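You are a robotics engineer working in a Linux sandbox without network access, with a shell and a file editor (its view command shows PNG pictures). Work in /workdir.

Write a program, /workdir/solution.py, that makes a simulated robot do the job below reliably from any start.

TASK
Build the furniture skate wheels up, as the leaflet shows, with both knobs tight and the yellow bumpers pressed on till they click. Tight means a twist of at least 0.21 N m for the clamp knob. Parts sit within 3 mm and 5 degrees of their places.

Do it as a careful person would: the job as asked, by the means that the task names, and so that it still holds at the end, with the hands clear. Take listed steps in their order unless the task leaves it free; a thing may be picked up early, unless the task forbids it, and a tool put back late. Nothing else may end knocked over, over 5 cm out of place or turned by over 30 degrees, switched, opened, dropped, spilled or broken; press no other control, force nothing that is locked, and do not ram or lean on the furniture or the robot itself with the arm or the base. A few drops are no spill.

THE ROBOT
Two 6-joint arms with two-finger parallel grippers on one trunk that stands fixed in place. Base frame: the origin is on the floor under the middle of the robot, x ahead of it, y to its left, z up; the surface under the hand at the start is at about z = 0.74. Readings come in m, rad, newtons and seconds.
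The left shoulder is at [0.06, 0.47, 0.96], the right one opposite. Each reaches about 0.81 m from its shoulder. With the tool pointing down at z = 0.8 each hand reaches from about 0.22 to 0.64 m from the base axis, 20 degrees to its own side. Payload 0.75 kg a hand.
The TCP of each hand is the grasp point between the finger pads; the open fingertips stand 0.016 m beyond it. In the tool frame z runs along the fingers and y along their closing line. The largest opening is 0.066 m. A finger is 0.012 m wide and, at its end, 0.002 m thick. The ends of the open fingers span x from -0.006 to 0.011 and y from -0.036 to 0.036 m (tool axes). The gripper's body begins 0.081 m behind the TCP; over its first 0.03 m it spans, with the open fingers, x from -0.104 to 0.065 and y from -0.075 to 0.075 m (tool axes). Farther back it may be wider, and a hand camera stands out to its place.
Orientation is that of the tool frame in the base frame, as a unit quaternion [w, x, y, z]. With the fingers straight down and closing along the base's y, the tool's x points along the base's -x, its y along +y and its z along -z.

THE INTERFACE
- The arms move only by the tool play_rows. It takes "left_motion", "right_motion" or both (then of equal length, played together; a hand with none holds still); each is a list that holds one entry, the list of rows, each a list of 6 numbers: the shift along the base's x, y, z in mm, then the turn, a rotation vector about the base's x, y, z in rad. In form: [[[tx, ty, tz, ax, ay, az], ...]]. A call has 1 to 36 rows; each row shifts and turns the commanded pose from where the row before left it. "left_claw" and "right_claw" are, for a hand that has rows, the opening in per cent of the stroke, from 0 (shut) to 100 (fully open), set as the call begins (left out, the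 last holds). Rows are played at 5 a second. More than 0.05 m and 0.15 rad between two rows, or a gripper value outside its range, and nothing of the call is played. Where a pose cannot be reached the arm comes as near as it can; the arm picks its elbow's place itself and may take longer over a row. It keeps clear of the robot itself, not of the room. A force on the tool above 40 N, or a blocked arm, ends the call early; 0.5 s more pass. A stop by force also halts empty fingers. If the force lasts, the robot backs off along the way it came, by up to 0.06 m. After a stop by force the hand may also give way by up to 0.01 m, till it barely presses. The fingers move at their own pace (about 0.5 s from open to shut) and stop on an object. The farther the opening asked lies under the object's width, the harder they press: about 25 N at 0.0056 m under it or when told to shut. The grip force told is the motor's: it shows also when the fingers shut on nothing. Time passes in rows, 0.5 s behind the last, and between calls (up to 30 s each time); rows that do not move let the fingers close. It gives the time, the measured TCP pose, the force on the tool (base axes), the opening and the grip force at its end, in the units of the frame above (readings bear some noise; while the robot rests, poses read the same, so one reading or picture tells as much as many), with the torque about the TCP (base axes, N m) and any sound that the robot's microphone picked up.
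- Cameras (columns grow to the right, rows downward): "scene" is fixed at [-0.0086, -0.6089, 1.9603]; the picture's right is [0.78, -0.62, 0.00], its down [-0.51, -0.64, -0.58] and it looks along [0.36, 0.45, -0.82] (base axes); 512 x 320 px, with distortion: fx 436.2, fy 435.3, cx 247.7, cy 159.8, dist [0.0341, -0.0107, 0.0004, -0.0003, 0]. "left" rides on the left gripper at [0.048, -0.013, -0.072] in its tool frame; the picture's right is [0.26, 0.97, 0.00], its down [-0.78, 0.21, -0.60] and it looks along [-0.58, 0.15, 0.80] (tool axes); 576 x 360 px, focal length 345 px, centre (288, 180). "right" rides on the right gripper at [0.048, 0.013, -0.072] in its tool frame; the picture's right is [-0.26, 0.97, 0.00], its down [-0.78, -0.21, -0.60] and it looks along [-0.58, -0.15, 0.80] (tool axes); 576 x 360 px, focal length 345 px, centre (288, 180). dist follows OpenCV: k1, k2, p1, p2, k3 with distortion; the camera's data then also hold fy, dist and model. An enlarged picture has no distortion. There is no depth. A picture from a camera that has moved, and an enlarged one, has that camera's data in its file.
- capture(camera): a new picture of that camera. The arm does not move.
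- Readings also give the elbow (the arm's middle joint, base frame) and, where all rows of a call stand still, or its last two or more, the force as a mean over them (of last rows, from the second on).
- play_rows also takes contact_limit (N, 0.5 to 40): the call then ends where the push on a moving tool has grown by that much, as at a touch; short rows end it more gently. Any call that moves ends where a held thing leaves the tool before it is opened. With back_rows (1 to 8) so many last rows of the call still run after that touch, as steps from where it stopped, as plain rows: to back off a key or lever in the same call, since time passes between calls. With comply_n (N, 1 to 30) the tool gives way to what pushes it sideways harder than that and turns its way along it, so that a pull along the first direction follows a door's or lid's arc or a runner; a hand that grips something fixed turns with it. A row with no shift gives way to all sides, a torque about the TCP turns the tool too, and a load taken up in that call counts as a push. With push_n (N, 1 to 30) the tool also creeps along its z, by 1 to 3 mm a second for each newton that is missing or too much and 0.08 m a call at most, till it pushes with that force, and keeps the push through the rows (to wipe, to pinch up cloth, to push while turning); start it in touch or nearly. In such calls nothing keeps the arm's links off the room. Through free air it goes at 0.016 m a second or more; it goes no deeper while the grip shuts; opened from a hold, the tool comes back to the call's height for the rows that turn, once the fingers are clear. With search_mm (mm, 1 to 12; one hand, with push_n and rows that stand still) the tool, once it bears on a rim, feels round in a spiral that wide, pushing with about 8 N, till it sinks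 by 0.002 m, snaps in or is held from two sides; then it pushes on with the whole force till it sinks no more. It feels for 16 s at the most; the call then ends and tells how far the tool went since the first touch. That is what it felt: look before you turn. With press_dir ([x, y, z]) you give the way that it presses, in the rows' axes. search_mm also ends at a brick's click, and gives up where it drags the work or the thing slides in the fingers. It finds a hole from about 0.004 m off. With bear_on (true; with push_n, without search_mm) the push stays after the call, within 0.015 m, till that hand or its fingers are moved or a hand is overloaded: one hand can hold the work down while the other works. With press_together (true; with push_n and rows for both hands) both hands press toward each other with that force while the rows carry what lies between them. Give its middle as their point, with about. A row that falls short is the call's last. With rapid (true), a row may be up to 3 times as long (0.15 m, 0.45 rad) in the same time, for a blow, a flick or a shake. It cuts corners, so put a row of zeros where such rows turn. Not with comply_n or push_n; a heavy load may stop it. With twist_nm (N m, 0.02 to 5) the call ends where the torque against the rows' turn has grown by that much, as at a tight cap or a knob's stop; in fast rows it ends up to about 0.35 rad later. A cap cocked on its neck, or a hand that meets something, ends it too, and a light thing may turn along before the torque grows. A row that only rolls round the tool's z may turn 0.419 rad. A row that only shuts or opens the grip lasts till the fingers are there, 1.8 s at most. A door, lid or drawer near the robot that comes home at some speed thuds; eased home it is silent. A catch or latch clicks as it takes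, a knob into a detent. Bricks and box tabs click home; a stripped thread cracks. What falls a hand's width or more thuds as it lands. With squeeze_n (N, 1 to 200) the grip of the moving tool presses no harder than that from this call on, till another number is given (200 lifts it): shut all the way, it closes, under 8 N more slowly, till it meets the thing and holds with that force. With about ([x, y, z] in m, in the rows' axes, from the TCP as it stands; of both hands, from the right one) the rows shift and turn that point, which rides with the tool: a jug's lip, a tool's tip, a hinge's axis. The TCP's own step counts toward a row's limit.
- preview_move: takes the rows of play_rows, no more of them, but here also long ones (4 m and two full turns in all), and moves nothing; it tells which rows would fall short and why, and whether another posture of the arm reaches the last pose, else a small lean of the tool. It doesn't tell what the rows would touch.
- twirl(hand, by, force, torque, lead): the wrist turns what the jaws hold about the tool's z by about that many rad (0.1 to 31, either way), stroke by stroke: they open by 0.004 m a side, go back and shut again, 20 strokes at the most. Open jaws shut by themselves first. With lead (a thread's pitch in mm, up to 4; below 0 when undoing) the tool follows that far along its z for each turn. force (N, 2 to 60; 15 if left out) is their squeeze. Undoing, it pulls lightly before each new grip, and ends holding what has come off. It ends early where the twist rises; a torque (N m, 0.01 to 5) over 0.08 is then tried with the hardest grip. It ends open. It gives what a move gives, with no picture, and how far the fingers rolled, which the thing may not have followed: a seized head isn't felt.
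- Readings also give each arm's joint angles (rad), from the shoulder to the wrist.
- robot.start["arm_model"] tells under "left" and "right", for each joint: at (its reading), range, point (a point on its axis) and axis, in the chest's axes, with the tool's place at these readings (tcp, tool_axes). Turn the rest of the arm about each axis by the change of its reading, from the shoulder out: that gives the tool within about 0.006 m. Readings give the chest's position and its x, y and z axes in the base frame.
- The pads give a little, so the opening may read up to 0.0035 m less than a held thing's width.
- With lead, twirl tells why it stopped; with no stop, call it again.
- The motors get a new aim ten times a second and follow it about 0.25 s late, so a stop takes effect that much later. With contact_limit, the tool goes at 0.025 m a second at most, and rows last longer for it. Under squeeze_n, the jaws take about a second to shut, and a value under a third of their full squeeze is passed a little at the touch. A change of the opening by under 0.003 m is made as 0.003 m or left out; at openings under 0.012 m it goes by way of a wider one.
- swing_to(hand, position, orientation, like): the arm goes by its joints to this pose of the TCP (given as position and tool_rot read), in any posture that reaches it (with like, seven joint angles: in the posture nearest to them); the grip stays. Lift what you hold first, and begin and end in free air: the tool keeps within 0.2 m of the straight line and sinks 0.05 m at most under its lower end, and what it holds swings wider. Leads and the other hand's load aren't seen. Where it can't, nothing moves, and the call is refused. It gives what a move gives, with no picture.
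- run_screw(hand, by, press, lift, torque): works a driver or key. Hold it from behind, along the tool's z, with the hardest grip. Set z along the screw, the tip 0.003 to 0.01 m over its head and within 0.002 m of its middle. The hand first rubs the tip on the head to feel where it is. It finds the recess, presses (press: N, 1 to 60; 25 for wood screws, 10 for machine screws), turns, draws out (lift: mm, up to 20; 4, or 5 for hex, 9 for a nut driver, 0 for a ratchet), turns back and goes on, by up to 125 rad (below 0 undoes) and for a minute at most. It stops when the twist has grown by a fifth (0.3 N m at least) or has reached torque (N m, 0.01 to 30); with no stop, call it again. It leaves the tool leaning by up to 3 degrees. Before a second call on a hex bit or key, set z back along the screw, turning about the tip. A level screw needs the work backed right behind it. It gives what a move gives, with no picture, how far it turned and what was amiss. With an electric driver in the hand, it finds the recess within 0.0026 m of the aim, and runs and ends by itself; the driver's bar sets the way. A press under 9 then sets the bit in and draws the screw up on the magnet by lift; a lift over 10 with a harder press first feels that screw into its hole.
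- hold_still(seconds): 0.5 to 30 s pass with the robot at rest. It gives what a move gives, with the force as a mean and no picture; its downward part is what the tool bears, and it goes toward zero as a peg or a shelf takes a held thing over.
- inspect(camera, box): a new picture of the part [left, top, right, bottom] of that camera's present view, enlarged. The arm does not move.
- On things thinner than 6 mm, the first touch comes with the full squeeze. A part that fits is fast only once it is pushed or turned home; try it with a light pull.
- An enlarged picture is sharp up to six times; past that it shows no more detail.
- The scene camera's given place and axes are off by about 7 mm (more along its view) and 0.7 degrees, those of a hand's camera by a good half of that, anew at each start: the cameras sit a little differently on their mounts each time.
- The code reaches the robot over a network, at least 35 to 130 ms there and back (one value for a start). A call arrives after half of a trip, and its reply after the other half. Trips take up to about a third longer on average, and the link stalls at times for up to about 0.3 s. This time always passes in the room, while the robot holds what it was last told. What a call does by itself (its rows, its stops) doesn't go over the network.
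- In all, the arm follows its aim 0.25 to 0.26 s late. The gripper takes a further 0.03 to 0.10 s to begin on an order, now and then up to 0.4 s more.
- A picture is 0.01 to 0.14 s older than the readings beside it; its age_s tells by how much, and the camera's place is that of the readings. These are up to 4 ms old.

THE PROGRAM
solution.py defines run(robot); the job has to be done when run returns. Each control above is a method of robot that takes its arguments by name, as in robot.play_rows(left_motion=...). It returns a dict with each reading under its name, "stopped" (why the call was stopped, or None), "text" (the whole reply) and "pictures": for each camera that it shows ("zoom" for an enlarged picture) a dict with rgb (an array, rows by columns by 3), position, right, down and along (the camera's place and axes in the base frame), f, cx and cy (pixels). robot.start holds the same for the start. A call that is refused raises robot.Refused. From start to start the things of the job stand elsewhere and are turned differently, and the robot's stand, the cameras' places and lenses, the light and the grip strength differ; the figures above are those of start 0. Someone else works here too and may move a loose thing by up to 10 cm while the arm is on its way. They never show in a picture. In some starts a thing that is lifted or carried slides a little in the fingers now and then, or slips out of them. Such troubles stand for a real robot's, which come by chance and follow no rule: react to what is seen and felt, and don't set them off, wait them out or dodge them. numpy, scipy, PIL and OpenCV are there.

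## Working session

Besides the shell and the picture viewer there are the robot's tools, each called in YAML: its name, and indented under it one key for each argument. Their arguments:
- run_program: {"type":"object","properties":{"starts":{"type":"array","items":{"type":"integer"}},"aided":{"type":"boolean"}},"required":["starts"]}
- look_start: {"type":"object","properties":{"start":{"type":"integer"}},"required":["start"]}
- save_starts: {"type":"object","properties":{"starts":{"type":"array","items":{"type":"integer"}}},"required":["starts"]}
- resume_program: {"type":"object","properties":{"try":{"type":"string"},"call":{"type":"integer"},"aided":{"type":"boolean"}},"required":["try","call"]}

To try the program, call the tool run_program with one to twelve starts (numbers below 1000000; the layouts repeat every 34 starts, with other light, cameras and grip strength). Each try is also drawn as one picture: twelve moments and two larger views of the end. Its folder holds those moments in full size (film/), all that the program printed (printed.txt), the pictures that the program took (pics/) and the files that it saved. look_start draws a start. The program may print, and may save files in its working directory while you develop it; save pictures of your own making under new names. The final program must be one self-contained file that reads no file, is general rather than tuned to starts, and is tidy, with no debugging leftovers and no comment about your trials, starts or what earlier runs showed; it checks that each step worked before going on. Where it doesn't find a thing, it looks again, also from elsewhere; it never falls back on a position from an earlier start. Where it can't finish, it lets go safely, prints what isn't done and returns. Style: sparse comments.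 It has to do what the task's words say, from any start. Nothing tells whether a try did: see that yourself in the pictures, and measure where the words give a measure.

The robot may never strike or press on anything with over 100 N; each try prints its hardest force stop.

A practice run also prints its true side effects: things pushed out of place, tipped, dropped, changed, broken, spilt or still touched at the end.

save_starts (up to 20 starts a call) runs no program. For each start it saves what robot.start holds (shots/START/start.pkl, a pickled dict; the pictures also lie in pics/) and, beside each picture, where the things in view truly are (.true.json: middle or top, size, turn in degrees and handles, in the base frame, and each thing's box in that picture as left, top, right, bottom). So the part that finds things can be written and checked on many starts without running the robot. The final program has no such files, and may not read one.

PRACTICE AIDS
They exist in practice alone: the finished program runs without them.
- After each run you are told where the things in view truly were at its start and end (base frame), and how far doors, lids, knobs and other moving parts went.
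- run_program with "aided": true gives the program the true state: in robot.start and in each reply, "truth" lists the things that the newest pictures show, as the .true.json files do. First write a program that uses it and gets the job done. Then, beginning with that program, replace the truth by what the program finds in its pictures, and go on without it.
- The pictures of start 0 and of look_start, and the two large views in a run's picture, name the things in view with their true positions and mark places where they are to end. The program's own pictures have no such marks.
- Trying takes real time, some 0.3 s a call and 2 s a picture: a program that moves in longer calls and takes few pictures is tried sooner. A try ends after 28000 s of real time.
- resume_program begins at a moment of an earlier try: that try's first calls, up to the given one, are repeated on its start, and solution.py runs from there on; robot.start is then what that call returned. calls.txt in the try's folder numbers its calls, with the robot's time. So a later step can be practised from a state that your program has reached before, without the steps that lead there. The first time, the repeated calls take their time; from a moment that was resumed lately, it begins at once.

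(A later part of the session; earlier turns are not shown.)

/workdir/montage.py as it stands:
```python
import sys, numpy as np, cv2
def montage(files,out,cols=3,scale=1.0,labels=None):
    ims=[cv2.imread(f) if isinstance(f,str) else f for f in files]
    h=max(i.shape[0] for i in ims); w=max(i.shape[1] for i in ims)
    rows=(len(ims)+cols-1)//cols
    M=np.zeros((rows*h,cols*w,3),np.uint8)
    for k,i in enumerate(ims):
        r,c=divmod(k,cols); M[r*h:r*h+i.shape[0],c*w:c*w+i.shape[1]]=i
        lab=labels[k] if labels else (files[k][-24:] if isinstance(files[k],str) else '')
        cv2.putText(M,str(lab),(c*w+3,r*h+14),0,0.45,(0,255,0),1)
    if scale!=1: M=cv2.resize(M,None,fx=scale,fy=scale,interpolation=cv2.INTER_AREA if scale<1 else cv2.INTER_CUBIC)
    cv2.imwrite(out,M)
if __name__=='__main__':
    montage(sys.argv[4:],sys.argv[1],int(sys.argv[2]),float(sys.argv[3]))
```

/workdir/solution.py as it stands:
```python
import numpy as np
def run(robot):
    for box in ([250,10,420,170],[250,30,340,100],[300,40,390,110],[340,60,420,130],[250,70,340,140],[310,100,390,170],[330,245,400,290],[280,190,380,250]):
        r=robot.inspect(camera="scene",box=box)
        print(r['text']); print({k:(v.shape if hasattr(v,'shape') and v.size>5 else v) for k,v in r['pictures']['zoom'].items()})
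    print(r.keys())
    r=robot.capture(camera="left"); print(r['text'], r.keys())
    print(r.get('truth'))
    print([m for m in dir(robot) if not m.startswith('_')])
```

```bash
cd /workdir; ls -R runs/004_start11; head -c 2500 runs/004_start11/printed.txt; cat runs/004_start11/calls.txt; python3 montage.py v/m.png 3 1 $(ls runs/004_start11/pics/*zoom*.png | head -6)
```

```text
runs/004_start11:
calls.txt
film
film.png
pics
printed.txt
solution.py

runs/004_start11/film:
00_0s.png
01_0s.png
02_0s.png
03_0s.png
04_0s.png
05_0s.png
06_1s.png
07_1s.png
08_1s.png
09_1s.png
10_1s.png
11_1s.png

runs/004_start11/pics:
000_left.json
000_left.png
000_right.json
000_right.png
000_scene.json
000_scene.png
001_zoom.json
001_zoom.png
002_zoom.json
002_zoom.png
003_zoom.json
003_zoom.png
004_zoom.json
004_zoom.png
005_zoom.json
005_zoom.png
006_zoom.json
006_zoom.png
007_zoom.json
007_zoom.png
008_zoom.json
008_zoom.png
009_left.json
009_left.png
2.00 times; it has an f, cx and cy of its own
{'position': array([ 0.0944, -0.5109,  1.7224]), 'right': array([ 0.7518, -0.6593,  0.    ]), 'down': array([-0.5177, -0.5903, -0.6194]), 'along': array([ 0.4084,  0.4657, -0.7851]), 'f': 855.6, 'cx': 81.9, 'cy': 299.4, 'age_s': 0.105, 'rgb': (320, 512, 3)}
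4.58 times; it has an f, cx and cy of its own
{'position': array([ 0.0944, -0.5109,  1.7224]), 'right': array([ 0.7518, -0.6593,  0.    ]), 'down': array([-0.5177, -0.5903, -0.6194]), 'along': array([ 0.4084,  0.4657, -0.7851]), 'f': 1958.0, 'cx': 39.6, 'cy': 594.1, 'age_s': 0.106, 'rgb': (320, 512, 3)}
4.58 times; it has an f, cx and cy of its own
{'position': array([ 0.0944, -0.5109,  1.7224]), 'right': array([ 0.7518, -0.6593,  0.    ]), 'down': array([-0.5177, -0.5903, -0.6194]), 'along': array([ 0.4084,  0.4657, -0.7851]), 'f': 1955.7, 'cx': -187.9, 'cy': 547.7, 'age_s': 0.106, 'rgb': (320, 512, 3)}
4.57 times; it has an f, cx and cy of its own
{'position': array([ 0.0944, -0.5109,  1.7224]), 'right': array([ 0.7518, -0.6593,  0.    ]), 'down': array([-0.5177, -0.5903, -0.6194]), 'along': array([ 0.4084,  0.4657, -0.7851]), 'f': 1953.4, 'cx': -346.3, 'cy': 455.7, 'age_s': 0.096, 'rgb': (320, 512, 3)}
4.57 times; it has an f, cx and cy of its own
{'position': array([ 0.0944, -0.5109,  1.7224]), 'right': array([ 0.7518, -0.6593,  0.    ]), 'down': array([-0.5177, -0.5903, -0.6194]), 'along': array([ 0.4084,  0.4657, -0.7851]), 'f': 1951.1, 'cx': 40.3, 'cy': 410.4, 'age_s': 0.106, 'rgb': (320, 512, 3)}
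4.57 times; it has an f, cx and cy of its own
{'position': array([ 0.0944, -0.5109,  1.7224]), 'right': array([ 0.7518, -0.6593,  0.    ]), 'down': array([-0.5177, -0.5903, -0.6194]), 'along': array([ 0.4084,  0.4657, -0.7851]), 'f': 1951.1, 'cx': -209.9, 'cy': 273.2, 'age_s': 0.106, 'rgb': (320, 512, 3)}
7.11 times; it has an f, cx and cy of its own
{'position': array([ 0.0944, -0.5109,  1.7224]), 'right': array([ 0.7518, -0.6593,  0.    ]), 'down': array([-0.5177, -0.5903, -0.6194]), 'along': array([ 0.4084,  0.4657, -0.7851]), 'f': 3039.4, 'cx': -574.3, 'cy': -603.7, 'age_s': 0.073, 'rgb': (320, 512, 3)}
5.14 times; it has an f, cx and cy of its own
{'position': array([ 0.0944, -0.5109,  1.7224]), 'right': array([ 0.7518, -0.6593,  0.    ]), 'down': array([-0.5177, -0.5903, -0.6194]), 'along': array([ 0.4084,  0.4657, -0.7851]), 'f': 2195.8, 'cx': -165.9, 'cy': -149.3, 'age_s': 0.073, 'rgb': (320, 512, 3)}
dict_keys(['stopped', 'text', '5.14 times; it has1 0.1 s inspect
2 0.2 s inspect
3 0.3 s inspect
4 0.4 s inspect
5 0.5 s inspect
6 0.6 s inspect
7 0.7 s inspect
8 0.8 s inspect
9 0.9 s capture
```

View /workdir/v/m.png

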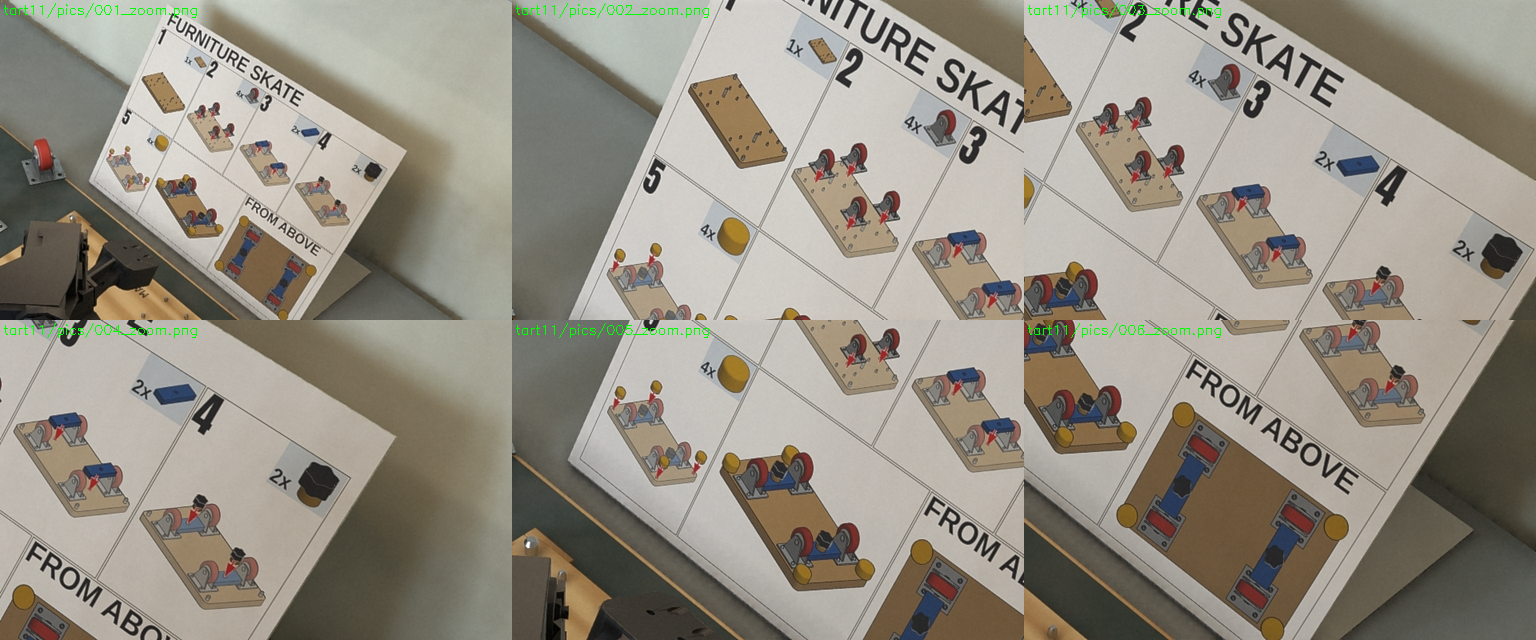

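```bash
cd /workdir; cat > lib0.py <<'E'
import numpy as np, pickle
from scipy.spatial.transform import Rotation as Rot
np.set_printoptions(precision=4, suppress=True, linewidth=200)
def q2R(q): return Rot.from_quat([q[1],q[2],q[3],q[0]]).as_matrix()
def R2q(R):
    q=Rot.from_matrix(R).as_quat(); return [q[3],q[0],q[1],q[2]]
def rv(v): return Rot.from_rotvec(v).as_matrix()
DOWN=np.diag([-1.,1,-1])
def down(yaw=0,pitch=0): return rv([0,0,np.radians(yaw)])@rv([0,-np.radians(pitch),0])@DOWN
class Bot:
    def __init__(s,robot):
        s.r=robot; s.last=robot.start; s.log=[]
    def call(s,name,**k):
        r=getattr(s.r,name)(**k)
        if 'left_position' in r: s.last=r
        s.log.append((name,k,r))
        return r
    def pose(s,h): return np.array(s.last[h+'_position']), q2R(s.last[h+'_tool_rot'])
    def rows(s,h,p,R,step=0.03,astep=0.12):
        p0,R0=s.pose(h)
        d=np.array(p)-p0; w=Rot.from_matrix(R@R0.T).as_rotvec()
        n=int(max(1,np.ceil(np.linalg.norm(d)/step),np.ceil(np.linalg.norm(w)/astep)))
        return [list(map(float,np.r_[d*1000/n,w/n]))]*n
    def go(s,h,p,R,**k):
        r=s.call('play_rows',**{h+'_motion':[s.rows(h,p,R)]},**k)
        pp,RR=s.pose(h)
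        print(h,'err mm',(pp-p)*1000,'deg',np.degrees(Rot.from_matrix(RR@R.T).as_rotvec()),'F',r[h+'_force'],r['stopped'],list(r['pictures']))
        return r
    def save(s): pickle.dump(s.log,open('log.pkl','wb'))
E
cat > exp.py <<'E'
def run(robot):
    b=Bot(robot)
    r=b.go('left',[0.45,0.35,1.0],down(0)); print(r['text'])
    r=b.go('right',[0.52,0.03,0.98],down(0,20)); print(r['text'])
    for i in range(2):
        r=b.call('play_rows',right_motion=[[[0]*6]*3]); print(b.pose('right')[0], r['right_force'],r['time'])
    b.call('capture',camera='right')
    b.go('right',[0.58,0.03,0.98],down(0,20))
    b.call('capture',camera='right')
    b.go('right',[0.58,-0.06,0.88],down(0,-20))
    b.call('capture',camera='right')
    b.call('inspect',camera='right',box=[144,90,432,270])
    b.go('right',[0.55,-0.06,0.83],down(0,0))
    b.call('capture',camera='right')
    b.go('right',[0.55,-0.205,0.85],down(0,0))
    b.call('capture',camera='right')
    b.call('inspect',camera='right',box=[144,20,432,200])
    b.go('right',[0.48,-0.205,0.83],down(0,20))
    b.call('capture',camera='right')
    b.go('right',[0.62,-0.42,0.83],down(0,0))
    b.call('capture',camera='right')
    b.call('inspect',camera='right',box=[144,90,432,270])
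    b.go('left',[0.52,0.44,0.82],down(0,0))
    b.call('capture',camera='left')
    b.call('inspect',camera='left',box=[144,90,432,270])
    b.save()
E
cat lib0.py exp.py > solution.py
```

```text
(no output)
```

run_program:
  starts: [11]
  aided: true

```text
start 11: the program ran to its end; ended at 20 s after 23 calls; force stops 0; side effects: none; picture: runs/005_start11/film.png
truly, at the start (base frame, m): castor middle [0.57, 0.265, 0.775], turned -90.0 degrees; castor middle [0.723, 0.3, 0.775], turned 65.0 degrees; castor middle [0.57, -0.205, 0.775], turned -90.0 degrees; castor middle [0.736, -0.252, 0.775], turned 162.0 degrees; keeper bar middle [0.658, 0.479, 0.758], turned 177.0 degrees; keeper bar middle [0.637, -0.295, 0.76], turned 99.0 degrees; corner bumper middle [0.493, 0.273, 0.764], turned 47.0 degrees; corner bumper middle [0.503, 0.36, 0.764], turned -14.0 degrees; corner bumper middle [0.48, -0.195, 0.764], turned 90.0 degrees; corner bumper middle [0.457, -0.304, 0.764], turned 180.0 degrees; clamp knob middle [0.555, 0.446, 0.767], turned -4.0 degrees; clamp knob middle [0.672, -0.445, 0.755], turned 14.0 degrees; castor wheel middle [0.57, -0.205, 0.788], turned to -0.0 degrees (shut 0.0, open 360.0); skate deck middle [0.585, 0.03, 0.777], turned -90.0 degrees; skate job board middle [0.585, 0.03, 0.752], turned -90.0 degrees; towel middle [0.572, 0.686, 0.761], its own corners [[0.536, 0.659, 0.743], [0.622, 0.581, 0.743], [0.601, 0.842, 0.745], [0.438, 0.687, 0.744]], 30% lying open
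truly, at the end (base frame, m): castor middle [0.57, 0.265, 0.775], turned -90.0 degrees; castor middle [0.723, 0.3, 0.775], turned 65.0 degrees; castor middle [0.57, -0.205, 0.775], turned -90.0 degrees; castor middle [0.736, -0.252, 0.775], turned 162.0 degrees; keeper bar middle [0.658, 0.479, 0.758], turned 177.0 degrees; keeper bar middle [0.637, -0.295, 0.76], turned 99.0 degrees; corner bumper middle [0.493, 0.273, 0.764], turned 47.0 degrees; corner bumper middle [0.503, 0.36, 0.764], turned -14.0 degrees; corner bumper middle [0.48, -0.195, 0.764], turned 90.0 degrees; corner bumper middle [0.457, -0.304, 0.764], turned 180.0 degrees; clamp knob middle [0.555, 0.446, 0.767], turned -4.0 degrees; clamp knob middle [0.672, -0.445, 0.755], turned 14.0 degrees; orange t-shirt middle [0.571, -0.571, 0.772], its own corners (two of the hem, then the upper outer ends) [[0.486, -0.585, 0.742], [0.563, -0.567, 0.741], [0.619, -0.669, 0.741], [0.514, -0.497, 0.741]], the middle of its top edge [0.661, -0.599, 0.742], 20% lying open; castor wheel middle [0.57, 0.265, 0.788], turned to -0.0 degrees (shut 0.0, open 360.0); castor wheel middle [0.736, -0.252, 0.788], turned to -0.0 degrees (shut 0.0, open 360.0); castor wheel middle [0.57, -0.205, 0.788], turned to -0.0 degrees (shut 0.0, open 360.0)
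truly, parts that move: castor wheel turns from 0 (shut) to 360 (open) degrees: -0 at the start, -0 to -0 on the way, -0 at the end; castor wheel turns from 0 (shut) to 360 (open) degrees: -0 at the start, -0 to -0 on the way, -0 at the end; castor wheel turns from 0 (shut) to 360 (open) degrees: -0 at the start, -0 to -0 on the way, -0 at the end; castor wheel turns from 0 (shut) to 360 (open) degrees: -0 at the start, -0 to -0 on the way, -0 at the end
4463, 0.3523, 0.9994]
left_tool_rot: [-0.005, 0.002, 1.0, 0.006]
left_force: [-8.9, 3.0, -2.1]
left_wrist_torque: [-0.02, 0.24, 0.0]
left_gripper_width: 0.066
left_grip_force: 0.1
left_joint angles: [0.3, 0.173, 0.0, 1.553, -0.009, 1.429, 0.297]
left_elbow: [0.1649, 0.4368, 1.245]
right_position: [0.3949, -0.1323, 0.9686]
right_tool_rot: [-0.004, -0.002, 1.0, -0.005]
right_force: [-1.3, -0.8, -0.6]
right_wrist_torque: [0.15, -0.2, 0.02]
right_gripper_width: 0.066
right_grip_force: 0.1
right_joint angles: [0.789, 0.436, 0.0, 1.262, 0.0, 1.457, 0.785]
right_elbow: [0.1871, -0.3419, 1.2072]
left joints allow a turn about the tool's z of: [3.316, -2.618]
chest position: [0.0002, 0.0001, 0.9601]
chest axes: [[1.0, 0.0, 0.0], [0.0, 1.0, 0.0], [0.0, 0.0, 1.0]]
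right err mm [-52.2 -68.2  -5.4] deg [0.0532 8.6358 0.3588] F [-7.5, -9.2, -1.4] None []
time: 5.2
left_position: [0.4475, 0.3524, 0.9989]
left_tool_rot: [-0.004, 0.0, 1.0, 0.009]
left_force: [-9.5, 2.8, -1.7]
left_wrist_torque: [-0.02, 0.14, 0.03]
left_gripper_width: 0.066
left_grip_force: 0.0
left_joint angles: [0.302, 0.176, 0.0, 1.55, -0.014, 1.429, 0.304]
left_elbow: [0.166, 0.4369, 1.2451]
right_position: [0.4678, -0.0382, 0.9746]
right_tool_rot: [0.099, -0.003, 0.995, 0.001]
right_force: [-7.5, -9.2, -1.4]
right_wrist_torque: [0.28, -0.09, 0.06]
right_gripper_width: 0.066
right_grip_force: 0.1
right_joint angles: [0.864, 0.97, 0.0, 0.295, -0.15, 1.744, 0.822]
right_elbow: [0.2428, -0.2561, 1.0801]
right hand out of reach, approached as far as the arm can: row 5 (row 5: the arm is stretched; short by 0.028 m and 0.052 rad)
right joints allow a turn about the tool's z of: [2.094, -3.84]
chest position: [0.0002, 0.0001, 0.9601]
chest axes: [[1.0, 0.0, 0.0], [0.0, 1.0, 0.0], [0.0, 0.0, 1.0]]
[ 0.468  -0.0387  0.9746] [-5.6, -7.6, -1.0] 6.4
[ 0.468  -0.0386  0.9746] [-5.1, -6.4, 0.3] 7.6
right err mm [-112.   -68.6   -5.4] deg [-0.1528  8.6358  0.206 ] F [-4.0, -5.8, 0.0] None []
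right err mm [-112.    21.4   94.4] deg [ -0.074  -31.3641   0.2487] F [-4.2, -6.1, 0.4] None []
right err mm [-68.7  14.8 115.6] deg [-0.3441 -9.1752  0.    ] F [3.6, 4.0, 1.0] None []
right err mm [-0.8 -1.   4.7] deg [ 0.1146 -0.3438 -0.4584] F [6.0, 3.9, 3.3] None []
right err mm [-3.3  1.4 -9.6] deg [-0.438   1.3579  0.5045] F [9.7, 7.3, -4.9] None []
right err mm [-0.8 -0.8  9.3] deg [ 0.9167 -0.8021 -0.3438] F [-16.4, -1.1, 2.1] None []
left err mm [-6.6 -1.1 -0.1] deg [ 0.      0.1146 -0.1146] F [-10.1, 1.3, 2.8] None []
```

```bash
cd /workdir; ls runs/005_start11 runs/005_start11/pics | tr '\n' ' '; python3 montage.py v/m.png 3 1 $(ls runs/005_start11/pics/*.png | tail -n +4 | tail -9); python3 -c "
import pickle,numpy as np
for s in range(34):
    d=pickle.load(open(f'shots/{s}/start.pkl','rb'))
    m=d['arm_model']
    print(s,m['left']['point'][1],m['right']['point'][1],d['text'].split('chest position:')[1][:28].split('\n')[0], d['left_position'],d['right_position'], d['pictures']['left']['f'], d['pictures']['scene']['position'])
"
```

```text
runs/005_start11: calls.txt film film.png log.pkl pics printed.txt solution.py  runs/005_start11/pics: 000_left.json 000_left.png 000_right.json 000_right.png 000_scene.json 000_scene.png 006_right.json 006_right.png 008_right.json 008_right.png 010_right.json 010_right.png 011_zoom.json 011_zoom.png 014_right.json 014_right.png 016_right.json 016_right.png 017_zoom.json 017_zoom.png 019_right.json 019_right.png 022_right.json 022_right.png 023_zoom.json 023_zoom.png 025_left.json 025_left.png 026_zoom.json 026_zoom.png 0 [0.06, 0.47, 0.0] [0.06, -0.47, 0.0]  [-0.0002, -0.0001, 0.9599] [0.2802, 0.0677, 1.0453] [0.3767, -0.2459, 1.05] 345.0 [-0.0086 -0.6089  1.9603]
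1 [0.06, 0.47, 0.0] [0.06, -0.47, 0.0]  [0.0, 0.0001, 0.9599] [0.3975, 0.1241, 0.9687] [0.2623, -0.12, 1.0695] 345.0 [ 0.27   -0.5879  1.6493]
2 [0.06, 0.47, 0.0] [0.06, -0.47, 0.0]  [-0.0, -0.0, 0.9598] [0.3385, 0.0999, 0.9941] [0.3655, -0.2011, 1.018] 345.0 [0.2527 0.2625 1.871 ]
3 [0.06, 0.47, 0.0] [0.06, -0.47, 0.0]  [-0.0, -0.0001, 0.9599] [0.3732, 0.1866, 1.0] [0.3153, -0.1591, 1.0702] 345.0 [0.1443 0.5288 1.6992]
4 [0.06, 0.47, 0.0] [0.06, -0.47, 0.0]  [-0.0001, -0.0001, 0.9599] [0.3458, 0.0683, 1.0292] [0.3302, -0.2561, 1.0857] 345.0 [0.1655 0.7195 1.4708]
5 [0.06, 0.47, 0.0] [0.06, -0.47, 0.0]  [-0.0002, -0.0002, 0.96] [0.2773, 0.082, 1.0693] [0.3361, -0.2479, 1.086] 345.0 [-0.1348  0.9328  2.2379]
6 [0.06, 0.47, 0.0] [0.06, -0.47, 0.0]  [-0.0001, -0.0001, 0.9599] [0.3157, 0.1594, 1.0776] [0.3135, -0.1627, 1.0741] 345.0 [ 0.1725 -0.4729  1.6283]
7 [0.06, 0.47, 0.0] [0.06, -0.47, 0.0]  [-0.0, 0.0001, 0.9599] [0.3262, 0.1355, 1.0416] [0.3143, -0.1613, 1.0494] 345.0 [ 0.1211 -0.6362  1.9729]
8 [0.06, 0.47, 0.0] [0.06, -0.47, 0.0]  [0.0, 0.0001, 0.9599] [0.3419, 0.0839, 1.0207] [0.366, -0.1997, 1.0341] 345.0 [ 0.0795 -0.4702  1.705 ]
9 [0.06, 0.47, 0.0] [0.06, -0.47, 0.0]  [-0.0, 0.0, 0.9599] [0.2675, 0.1101, 1.0613] [0.3077, -0.1732, 1.0859] 345.0 [ 0.1909 -0.7075  1.5386]
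10 [0.06, 0.47, 0.0] [0.06, -0.47, 0.0]  [0.0001, 0.0001, 0.9599] [0.3231, 0.1428, 1.0398] [0.3274, -0.1299, 1.0068] 345.0 [0.2261 0.8831 1.4399]
11 [0.06, 0.47, 0.0] [0.06, -0.47, 0.0]  [0.0002, 0.0001, 0.9601] [0.3249, 0.7186, 1.0699] [0.3947, -0.1325, 0.9686] 345.0 [ 0.0944 -0.5109  1.7224]
12 [0.06, 0.47, 0.0] [0.06, -0.47, 0.0]  [0.0002, -0.0001, 0.9599] [0.3678, 0.6582, 0.9584] [0.4555, -0.3685, 0.998] 345.0 [0.0093 0.5245 1.8351]
13 [0.06, 0.47, 0.0] [0.06, -0.47, 0.0]  [-0.0, -0.0, 0.96] [0.3289, 0.1289, 1.0422] [0.4097, -0.2302, 1.0159] 345.0 [ 0.2204 -0.5453  1.6423]
14 [0.06, 0.47, 0.0] [0.06, -0.47, 0.0]  [-0.0, -0.0002, 0.9602] [0.3378, 0.1028, 1.0251] [0.3651, -0.2019, 1.0405] 345.0 [0.1012 0.3761 2.1678]
15 [0.06, 0.47, 0.0] [0.06, -0.47, 0.0]  [0.0, 0.0002, 0.9599] [0.3105, 0.1686, 1.0983] [0.337, -0.1006, 1.0076] 345.0 [0.2826 0.8044 1.4443]
16 [0.06, 0.47, 0.0] [0.06, -0.47, 0.0]  [-0.0001, 0.0001, 0.96] [0.368, 0.1967, 1.0362] [0.3287, -0.7147, 1.0636] 345.0 [0.3074 0.535  1.7415]
17 [0.06, 0.47, 0.0] [0.06, -0.47, 0.0]  [-0.0, -0.0, 0.9599] [0.3417, 0.0866, 1.0023] [0.4235, -0.3004, 1.0098] 345.0 [ 0.1572 -0.5954  1.6329]
18 [0.06, 0.47, 0.0] [0.06, -0.47, 0.0]  [0.0001, 0.0, 0.96] [0.3425, 0.085, 1.0069] [0.3189, -0.1512, 1.0235] 345.0 [ 0.0051 -0.755   1.3928]
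19 [0.06, 0.47, 0.0] [0.06, -0.47, 0.0]  [0.0, -0.0, 0.9599] [0.3232, 0.143, 1.0345] [0.3174, -0.1543, 1.0266] 345.0 [-0.0945 -0.64    1.5358]
20 [0.06, 0.47, 0.0] [0.06, -0.47, 0.0]  [-0.0002, 0.0001, 0.9601] [0.3388, 0.0974, 1.0133] [0.2725, -0.0954, 1.0855] 345.0 [ 0.2567 -0.7129  1.5832]
21 [0.06, 0.47, 0.0] [0.06, -0.47, 0.0]  [0.0, -0.0, 0.9602] [0.3463, 0.6905, 0.9831] [0.2641, -0.1169, 1.0673] 345.0 [ 0.0779 -0.4084  1.8142]
22 [0.06, 0.47, 0.0] [0.06, -0.47, 0.0]  [-0.0002, -0.0, 0.9599] [0.3238, 0.1408, 1.0389] [0.3251, -0.7151, 0.9613] 345.0 [0.2728 0.7582 1.495 ]
23 [0.06, 0.47, 0.0] [0.06, -0.47, 0.0]  [0.0002, -0.0001, 0.9599] [0.3483, 0.0502, 0.9682] [0.3803, -0.2968, 1.0776] 345.0 [0.2356 0.7578 1.4073]
24 [0.06, 0.47, 0.0] [0.06, -0.47, 0.0]  [-0.0001, 0.0002, 0.9601] [0.2857, 0.0411, 1.0553] [0.3638, -0.2049, 1.0113] 345.0 [0.165  0.7419 1.4624]
25 [0.06, 0.47, 0.0] [0.06, -0.47, 0.0]  [-0.0001, -0.0002, 0.9601] [0.341, 0.088, 0.9906] [0.325, -0.1374, 1.0203] 345.0 [0.2144 0.7569 1.3797]
26 [0.06, 0.47, 0.0] [0.06, -0.47, 0.0]  [-0.0001, 0.0001, 0.9601] [0.2632, 0.1197, 1.0851] [0.3235, -0.7178, 0.9843] 345.0 [0.232  0.7645 1.451 ]
27 [0.06, 0.47, 0.0] [0.06, -0.47, 0.0]  [-0.0001, 0.0001, 0.96] [0.3191, 0.151, 1.0238] [0.2741, -0.0891, 1.0731] 345.0 [-0.0506  0.9545  2.2306]
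28 [0.06, 0.47, 0.0] [0.06, -0.47, 0.0]  [0.0001, 0.0, 0.9601] [0.3655, 0.2023, 1.006] [0.32, -0.1497, 1.0614] 345.0 [-0.3379  1.0307  2.0631]
29 [0.06, 0.47, 0.0] [0.06, -0.47, 0.0]  [0.0001, -0.0002, 0.9601] [0.3199, 0.1503, 1.0672] [0.3328, -0.1163, 1.0497] 345.0 [0.3231 0.5559 1.7124]
30 [0.06, 0.47, 0.0] [0.06, -0.47, 0.0]  [0.0001, 0.0003, 0.9602] [0.3716, 0.1903, 0.9984] [0.3286, -0.1277, 1.0482] 345.0 [0.2926 0.8565 1.4333]
31 [0.06, 0.47, 0.0] [0.06, -0.47, 0.0]  [0.0002, 0.0, 0.96] [0.3276, 0.1332, 1.0528] [0.3301, -0.1234, 1.0462] 345.0 [ 0.2346 -0.1836  1.8537]
32 [0.06, 0.47, 0.0] [0.06, -0.47, 0.0]  [0.0, -0.0001, 0.9601] [0.3321, 0.1181, 1.0185] [0.2736, -0.0908, 1.0524] 345.0 [-0.2265  0.6895  1.854 ]
33 [0.06, 0.47, 0.0] [0.06, -0.47, 0.0]  [0.0002, 0.0, 0.96] [0.3281, 0.1288, 0.9926] [0.3907, -0.1444, 0.969] 345.0 [ 0.2056 -0.6019  1.6344]
```

View /workdir/v/m.png

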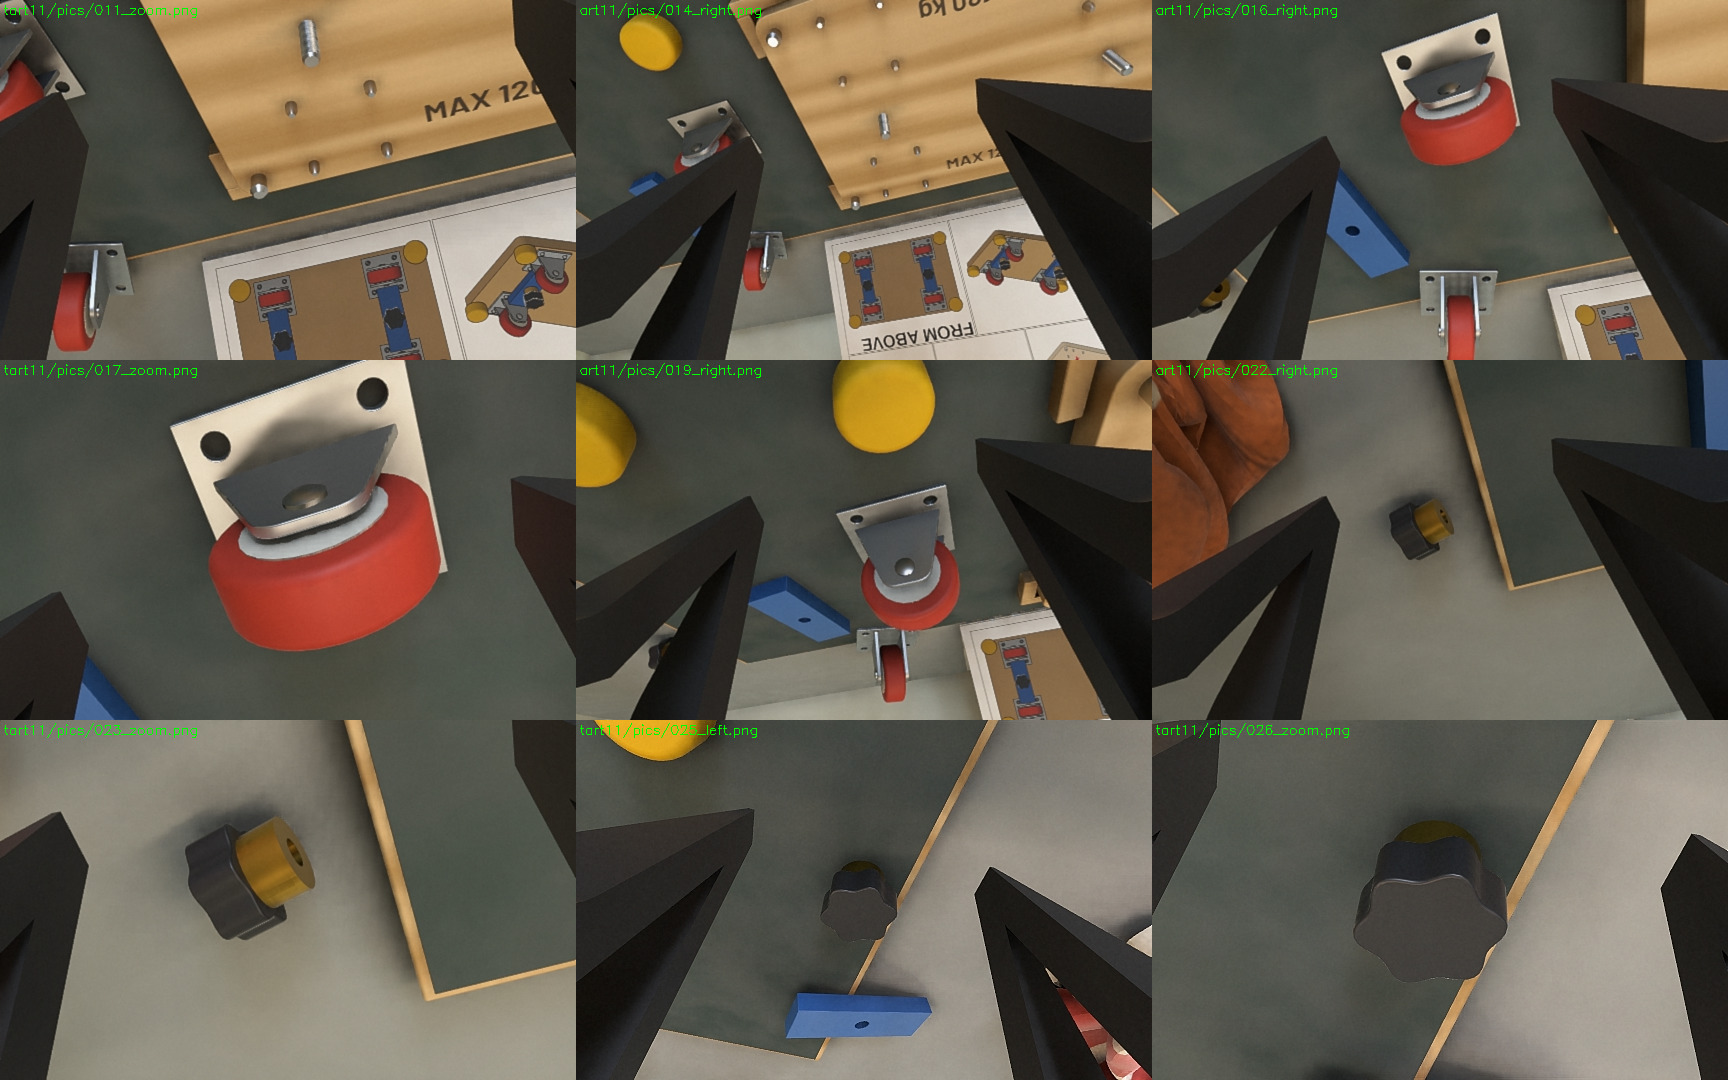

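```bash
cd /workdir; cat > kin_test.py <<'E'
import pickle,numpy as np
from lib0 import *
log=pickle.load(open('runs/005_start11/log.pkl','rb'))
d=pickle.load(open('shots/11/start.pkl','rb'))
def fk(m,q):
    R=np.eye(3);t=np.zeros(3)
    for a,p,x,q_ in zip(m['at'],m['point'],m['axis'],q):
        r=rv(np.array(x)*(q_-a)); p=np.array(p)
        t=t+R@(p-r@p); R=R@r
    return R@np.array(m['tcp'])+t+[0,0,.96], R@np.array(m['tool_axes']).T
for h in ['left','right']:
    m=d['arm_model'][h]
    # model at zero
    R=np.eye(3);t=np.zeros(3)
    for a,p,x in zip(m['at'],m['point'],m['axis']):
        print(h,R@np.array(p)+t,R@np.array(x))
        r=rv(np.array(x)*(0-a)); p=np.array(p)
        t=t+R@(p-r@p); R=R@r
    print(fk(m,[0]*7))
for n,k,r in log:
    if 'left_position' in r:
        p,R=fk(d['arm_model']['right'],r['right_joint angles'])
        print(n,(p-r['right_position'])*1000,np.degrees(Rot.from_matrix(R@q2R(r['right_tool_rot']).T).as_rotvec()),r['right_joint angles'],r['time'])
print(log[-4][2].keys())
E
python3 kin_test.py
```

```text
left [ 0.06   0.47  -0.048] [ 0.  0. -1.]
left [0.06 0.47 0.  ] [0.0001 1.     0.    ]
left [0.06 0.47 0.  ] [0. 0. 0.]
left [0.1195 0.47   0.3   ] [ 0.0001  1.     -0.    ]
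left [0.1195 0.47   0.5001] [ 0. -0. -1.]
left [0.1195 0.47   0.6001] [ 0.0001  0.9999 -0.    ]
left [0.1195 0.47   0.7048] [-0.0001 -0.0001 -1.    ]
(array([0.1194, 0.47  , 1.7598]), array([[ 1.    ,  0.001 , -0.0007],
       [-0.001 ,  1.    ,  0.0001],
       [ 0.0008, -0.0001,  1.    ]]))
right [ 0.06   -0.47   -0.0481] [0. 0. 1.]
right [ 0.06 -0.47  0.  ] [-0.0001  1.      0.    ]
right [ 0.06 -0.47  0.  ] [0. 0. 0.]
right [ 0.1196 -0.47    0.3   ] [-0.0001  1.      0.    ]
right [ 0.1196 -0.4701  0.5   ] [0. 0. 1.]
right [ 0.1196 -0.47    0.6   ] [-0.  1.  0.]
right [ 0.1196 -0.47    0.7047] [-0.  0.  1.]
(array([ 0.1196, -0.47  ,  1.7597]), array([[ 1.    , -0.0008, -0.0008],
       [ 0.0008,  1.    ,  0.    ],
       [ 0.0007,  0.    ,  1.    ]]))
play_rows [ 0.1698 -0.1777  0.3874] [ 0.0283  0.0401 -0.0456] [0.789, 0.436, 0.0, 1.262, 0.0, 1.457, 0.785] 3.4
play_rows [-0.372   0.0615  0.2653] [-0.0028  0.0388 -0.0322] [0.864, 0.97, 0.0, 0.295, -0.15, 1.744, 0.822] 5.2
play_rows [-0.2412 -0.1041  0.3318] [-0.0427  0.0124  0.006 ] [0.864, 0.984, 0.0, 0.267, -0.154, 1.761, 0.82] 6.4
play_rows [-0.0903 -0.0273 -0.234 ] [-0.0427  0.0124  0.006 ] [0.864, 0.986, 0.0, 0.265, -0.154, 1.761, 0.82] 7.6
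play_rows [-0.0903 -0.0273 -0.234 ] [-0.0427  0.0124  0.006 ] [0.864, 0.986, 0.0, 0.265, -0.154, 1.761, 0.82] 8.5
play_rows [-0.0903 -0.0273 -0.034 ] [-0.0427  0.0124  0.006 ] [0.864, 0.986, 0.0, 0.265, -0.154, 1.761, 0.82] 9.4
play_rows [-0.5949  0.5765  0.5168] [ 0.1101 -0.0267  0.0893] [0.831, 1.026, 0.0, 0.279, -0.122, 1.73, 0.803] 10.6
play_rows [-0.1287  0.2463 -0.5599] [-0.0597 -0.0347  0.0371] [0.496, 0.831, 0.0, 0.956, -0.002, 1.349, 0.503] 12.8
play_rows [-0.0853 -0.1021 -0.0425] [-0.0261 -0.0151  0.0797] [0.648, 0.527, 0.0, 1.686, -0.312, 0.693, 0.853] 14.2
play_rows [ 0.223  -0.0571  0.0265] [ 0.0455 -0.0564 -0.1524] [0.082, 0.864, 0.0, 0.944, 0.016, 1.318, 0.086] 16.7
play_rows [-0.2678  0.6748  0.1617] [-0.0776  0.0583 -0.0341] [0.084, 0.866, 0.0, 0.939, 0.016, 1.323, 0.086] 19.1
dict_keys(['stopped', 'text', '2.00 times; it has an f, cx and cy of its own', 'truth', 'pictures'])
```

```bash
cd /workdir; cat > lib0.py <<'E'
import numpy as np, pickle, time
from scipy.spatial.transform import Rotation as Rot
np.set_printoptions(precision=4, suppress=True, linewidth=200)
def q2R(q): return Rot.from_quat([q[1],q[2],q[3],q[0]]).as_matrix()
def R2q(R):
    q=Rot.from_matrix(R).as_quat(); return [q[3],q[0],q[1],q[2]]
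def rv(v): return Rot.from_rotvec(v).as_matrix()
def lg(R): return Rot.from_matrix(R).as_rotvec()
DOWN=np.diag([-1.,1,-1])
def down(yaw=0,pitch=0,roll=0): return rv([0,0,np.radians(yaw)])@rv([0,-np.radians(pitch),0])@DOWN@rv([0,0,np.radians(roll)])
class Bot:
    def __init__(s,robot):
        s.r=robot; s.last=robot.start; s.log=[('start',{},robot.start)]
        s.cmd={h:s.pose(h) for h in ('left','right')}
    def call(s,name,**k):
        r=getattr(s.r,name)(**k)
        if 'left_position' in r: s.last=r
        s.log.append((name,dict(k,cmd=dict(s.cmd)),r))
        return r
    def pose(s,h): return np.array(s.last[h+'_position']), q2R(s.last[h+'_tool_rot'])
    def rows(s,h,p,R,step=0.03,astep=0.12):
        p0,R0=s.cmd[h]
        d=np.array(p)-p0; w=lg(R@R0.T)
        n=int(max(1,np.ceil(np.linalg.norm(d)/step),np.ceil(np.linalg.norm(w)/astep)))
        s.cmd[h]=(np.array(p,float),R)
        return [list(map(float,np.r_[d*1000/n,w/n]))]*n
    def go(s,h,p,R,step=0.03,**k):
        r=s.call('play_rows',**{h+'_motion':[s.rows(h,p,R,step)]},**k)
        pp,RR=s.pose(h)
        print(h[0],'e',((pp-p)*1000).round(1),np.degrees(lg(RR@R.T)).round(1),'F',r[h+'_force'],r['stopped'] or '',[l[-70:] for l in r['text'].split('\n') if 'reach' in l or 'clear' in l] or '')
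        return r
    def save(s): pickle.dump(s.log,open('log.pkl','wb'))
def zoom_at(b,cam,pic,P,w):
    d=np.array(P)-pic['position']; z=d@pic['along']
    u=pic['cx']+pic['f']*(d@pic['right'])/z; v=pic['cy']+pic['f']*(d@pic['down'])/z
    H,W=pic['rgb'].shape[:2]; h=w*H/W
    u=np.clip(u,w/2,W-w/2); v=np.clip(v,h/2,H-h/2)
    return b.call('inspect',camera=cam,box=[float(x) for x in (u-w/2,v-h/2,u+w/2,v+h/2)])
E
cat > exp.py <<'E'
def run(robot):
    b=Bot(robot); sc=robot.start['pictures']['scene']
    b.go('left',[0.35,0.45,1.0],down(0))
    b.go('right',[0.35,-0.45,1.0],down(0))
    zoom_at(b,'scene',sc,[0.535,-0.02,0.775],200)
    zoom_at(b,'scene',sc,[0.535,-0.11,0.775],110)
    zoom_at(b,'scene',sc,[0.535,0.07,0.775],110)
    zoom_at(b,'scene',sc,[0.52,-0.255,0.775],85)
    b.go('right',[0.45,-0.15,0.90],down(0))
    zoom_at(b,'scene',sc,[0.45,-0.15,0.98],200)
    b.go('left',[0.42,0.15,0.97],down(-90,45))
    b.call('capture',camera='left')
    b.go('right',[0.45,-0.15,0.90],down(90))
    b.call('capture',camera='left')
    b.go('right',[0.45,-0.15,0.90],down(0),right_claw=0)
    b.call('capture',camera='left')
    b.call('capture',camera='right')
    b.go('left',[0.35,0.45,1.0],down(0))
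    for p,R in (([0.5,-0.12,0.9],down(0,0)),([0.52,-0.12,0.87],down(35,15)),([0.49,-0.12,0.83],down(0,0)),([0.56,-0.12,0.83],down(20,25)),([0.53,-0.15,0.86],down(80,10))):
        b.go('right',p,R,right_claw=100)
        b.call('capture',camera='right')
    print('steps')
    p=np.array([0.55,-0.11,0.84]); R=down(35,30)
    b.go('right',p,R)
    for ax in range(3):
        for st in [2]*4+[-2]*8+[2]*4:
            p=p.copy(); p[ax]+=st/1000
            b.go('right',p,R)
    b.save()
E
cat lib0.py exp.py > solution.py
```

```text
(no output)
```

run_program:
  starts: [1]

```text
start 1: the program ran to its end; ended at 75 s after 75 calls; force stops 0; side effects: none; picture: runs/006_start1/film.png
truly, at the start (base frame, m): castor middle [0.52, 0.215, 0.775], turned -90.0 degrees; castor middle [0.654, 0.25, 0.775], turned 108.0 degrees; castor middle [0.52, -0.255, 0.775], turned -90.0 degrees; castor middle [0.647, -0.332, 0.775], turned -104.0 degrees; keeper bar middle [0.562, 0.375, 0.76], turned 71.0 degrees; keeper bar middle [0.514, -0.395, 0.76], turned 73.0 degrees; corner bumper middle [0.398, 0.215, 0.764], turned -145.0 degrees; corner bumper middle [0.364, 0.352, 0.757], turned -180.0 degrees; corner bumper middle [0.43, -0.245, 0.764], turned 90.0 degrees; corner bumper middle [0.357, -0.333, 0.75], turned 144.0 degrees; clamp knob middle [0.667, 0.321, 0.767], turned -139.0 degrees; clamp knob middle [0.597, -0.41, 0.767], turned 86.0 degrees; castor wheel middle [0.52, 0.215, 0.788], turned to 0.0 degrees (shut 0.0, open 360.0); skate deck middle [0.535, -0.02, 0.777], turned -90.0 degrees; skate job board middle [0.535, -0.02, 0.752], turned -90.0 degrees; castor wheel middle [0.654, 0.25, 0.788], turned to -0.0 degrees (shut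 0.0, open 360.0)
truly, at the end (base frame, m): castor middle [0.52, 0.215, 0.775], turned -90.0 degrees; castor middle [0.654, 0.25, 0.775], turned 108.0 degrees; castor middle [0.52, -0.255, 0.775], turned -90.0 degrees; castor middle [0.647, -0.332, 0.775], turned -104.0 degrees; keeper bar middle [0.562, 0.375, 0.76], turned 71.0 degrees; keeper bar middle [0.514, -0.395, 0.76], turned 73.0 degrees; corner bumper middle [0.398, 0.215, 0.764], turned -145.0 degrees; corner bumper middle [0.364, 0.352, 0.757], turned -180.0 degrees; corner bumper middle [0.43, -0.245, 0.764], turned 90.0 degrees; corner bumper middle [0.357, -0.333, 0.75], turned 144.0 degrees; clamp knob middle [0.667, 0.321, 0.767], turned -139.0 degrees; clamp knob middle [0.597, -0.41, 0.767], turned 86.0 degrees; skate deck middle [0.535, -0.02, 0.777], turned -90.0 degrees; skate job board middle [0.535, -0.02, 0.752], turned -90.0 degrees; castor wheel middle [0.52, -0.255, 0.788], turned to 0.0 degrees (shut 0.0, open 360.0); castor wheel middle [0.647, -0.332, 0.788], turned to 0.0 degrees (shut 0.0, open 360.0)
truly, parts that move: castor wheel turns from 0 (shut) to 360 (open) degrees: 0 at the start, 0 to 0 on the way, 0 at the end; castor wheel turns from 0 (shut) to 360 (open) degrees: -0 at the start, -0 to -0 on the way, -0 at the end; castor wheel turns from 0 (shut) to 360 (open) degrees: 0 at the start, 0 to 0 on the way, 0 at the end; castor wheel turns from 0 (shut) to 360 (open) degrees: 0 at the start, 0 to 0 on the way, 0 at the end
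F [12.4, 9.3, -3.3]  
r e [ -3.1  -3.9 -14.4] [-0.3  1.7  0.4] F [13.8, 9.2, -3.8]  
r e [ -3.9  -3.9 -17. ] [-0.5  1.9  0.5] F [13.9, 9.6, -6.0]  
r e [ -3.9  -4.7 -17. ] [-0.5  1.9  0.5] F [14.3, 10.2, -5.2]  
r e [ -3.9  -3.7 -17.4] [-0.5  1.9  0.5] F [14.6, 10.2, -5.8]  
r e [ -4.5  -4.1 -17.7] [-0.5  1.9  0.5] F [14.5, 10.3, -5.5]  
r e [ -6.5  -4.1 -17.6] [-0.5  1.9  0.5] F [9.6, 7.4, -6.2]  
r e [ -8.7  -4.3 -17.2] [-0.7  2.   0.7] F [-3.2, -1.8, -5.2]  
r e [ -7.8  -3.4 -13.5] [-0.4  1.6  0.7] F [-5.6, -3.4, -2.9]  
r e [ -7.   -2.3 -10.1] [-0.3  1.4  0.8] F [-8.0, -4.2, -2.1]  
r e [-5.9 -3.7 -8.2] [-0.2  1.2  0.7] F [-8.5, -6.6, -0.7]  
r e [-4.4 -4.3 -5.5] [0.1 1.1 0.4] F [-9.7, -7.8, 0.3]  
r e [-4.7 -3.9 -3.8] [0.2 1.  0.5] F [-11.7, -8.6, 0.9]  
r e [-4.4 -5.6 -3.3] [0.2 1.  0.5] F [-11.0, -8.3, 2.6]  
r e [-4.3 -3.5 -3.3] [0.2 1.  0.5] F [-5.8, -5.2, 2.8]  
r e [-4.  -1.3 -3. ] [0.3 0.8 0.5] F [4.0, 3.0, 2.0]  
r e [-3.9 -1.2 -4.9] [0.1 0.9 0.8] F [5.3, 4.7, 1.0]  
r e [-5.  -0.1 -6.4] [-0.   1.   0.8] F [7.2, 5.7, 0.4]  
r e [-4.1 -0.9 -8. ] [0.  1.1 0.7] F [8.3, 5.9, -0.9]  
r e [-4.1 -1.2 -9.4] [-0.1  1.3  0.7] F [8.5, 6.8, -1.3]  
r e [ -4.4  -1.4 -11.7] [-0.1  1.5  0.7] F [9.6, 8.1, -2.8]  
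r e [ -5.3  -0.6 -13.2] [-0.3  1.6  0.6] F [11.6, 9.8, -3.6]  
r e [ -5.7  -2.9 -13.7] [-0.3  1.7  0.7] F [7.7, 4.4, -3.1]  
r e [ -5.7  -4.9 -13.6] [-0.3  1.6  0.5] F [4.6, 3.1, -3.2]  
r e [ -5.8  -6.6 -13.2] [-0.2  1.6  0.4] F [-4.5, -4.1, -3.4]  
r e [-4.8 -5.5 -9.6] [-0.   1.4  0.4] F [-7.5, -5.5, -0.6]  
r e [ -5.3  -4.4 -11.3] [-0.1  1.5  0.5] F [-7.3, -6.2, -1.0]  
r e [ -6.1  -5.  -13.5] [-0.4  1.7  0.5] F [-5.3, -4.5, -3.3]  
r e [ -6.3  -5.1 -15.4] [-0.4  1.8  0.5] F [-0.7, -1.9, -4.1]  
r e [ -6.2  -5.  -16.4] [-0.5  1.9  0.5] F [-3.8, -3.3, -3.9]  
r e [ -6.1  -4.8 -14.1] [-0.5  1.9  0.5] F [1.5, 0.5, -2.5]  
r e [ -5.3  -4.3 -11.5] [-0.3  1.6  0.5] F [3.9, 2.4, -1.4]  
r e [-4.3 -3.4 -8.8] [-0.   1.3  0.4] F [6.0, 3.2, -0.6]  
r e [-4.3 -3.3 -6.8] [-0.   1.3  0.5] F [-0.8, -0.6, -0.3]  
r e [-4.  -3.  -4.6] [-0.   1.2  0.5] F [-1.6, -1.1, 1.7]  
r e [-3.4 -2.5 -2.2] [0.3 0.9 0.6] F [0.6, -0.1, 2.4]  
r e [-2.9 -2.1  0. ] [0.4 0.8 0.5] F [-2.2, -1.7, 4.3]  
r e [-2.6 -1.8  0.6] [0.5 0.7 0.5] F [-0.6, -1.5, 4.1]  
r e [-2.7 -1.8 -1.6] [0.5 0.7 0.5] F [0.4, 0.7, 2.0]  
r e [-3.  -2.1 -4. ] [0.3 0.8 0.4] F [0.8, 0.7, 0.4]  
r e [-3.9 -2.8 -6.5] [0.1 1.1 0.4] F [-4.8, -3.1, 0.5]  
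r e [-4.4 -3.2 -9. ] [-0.   1.3  0.5] F [-0.9, -1.7, -2.0]
```

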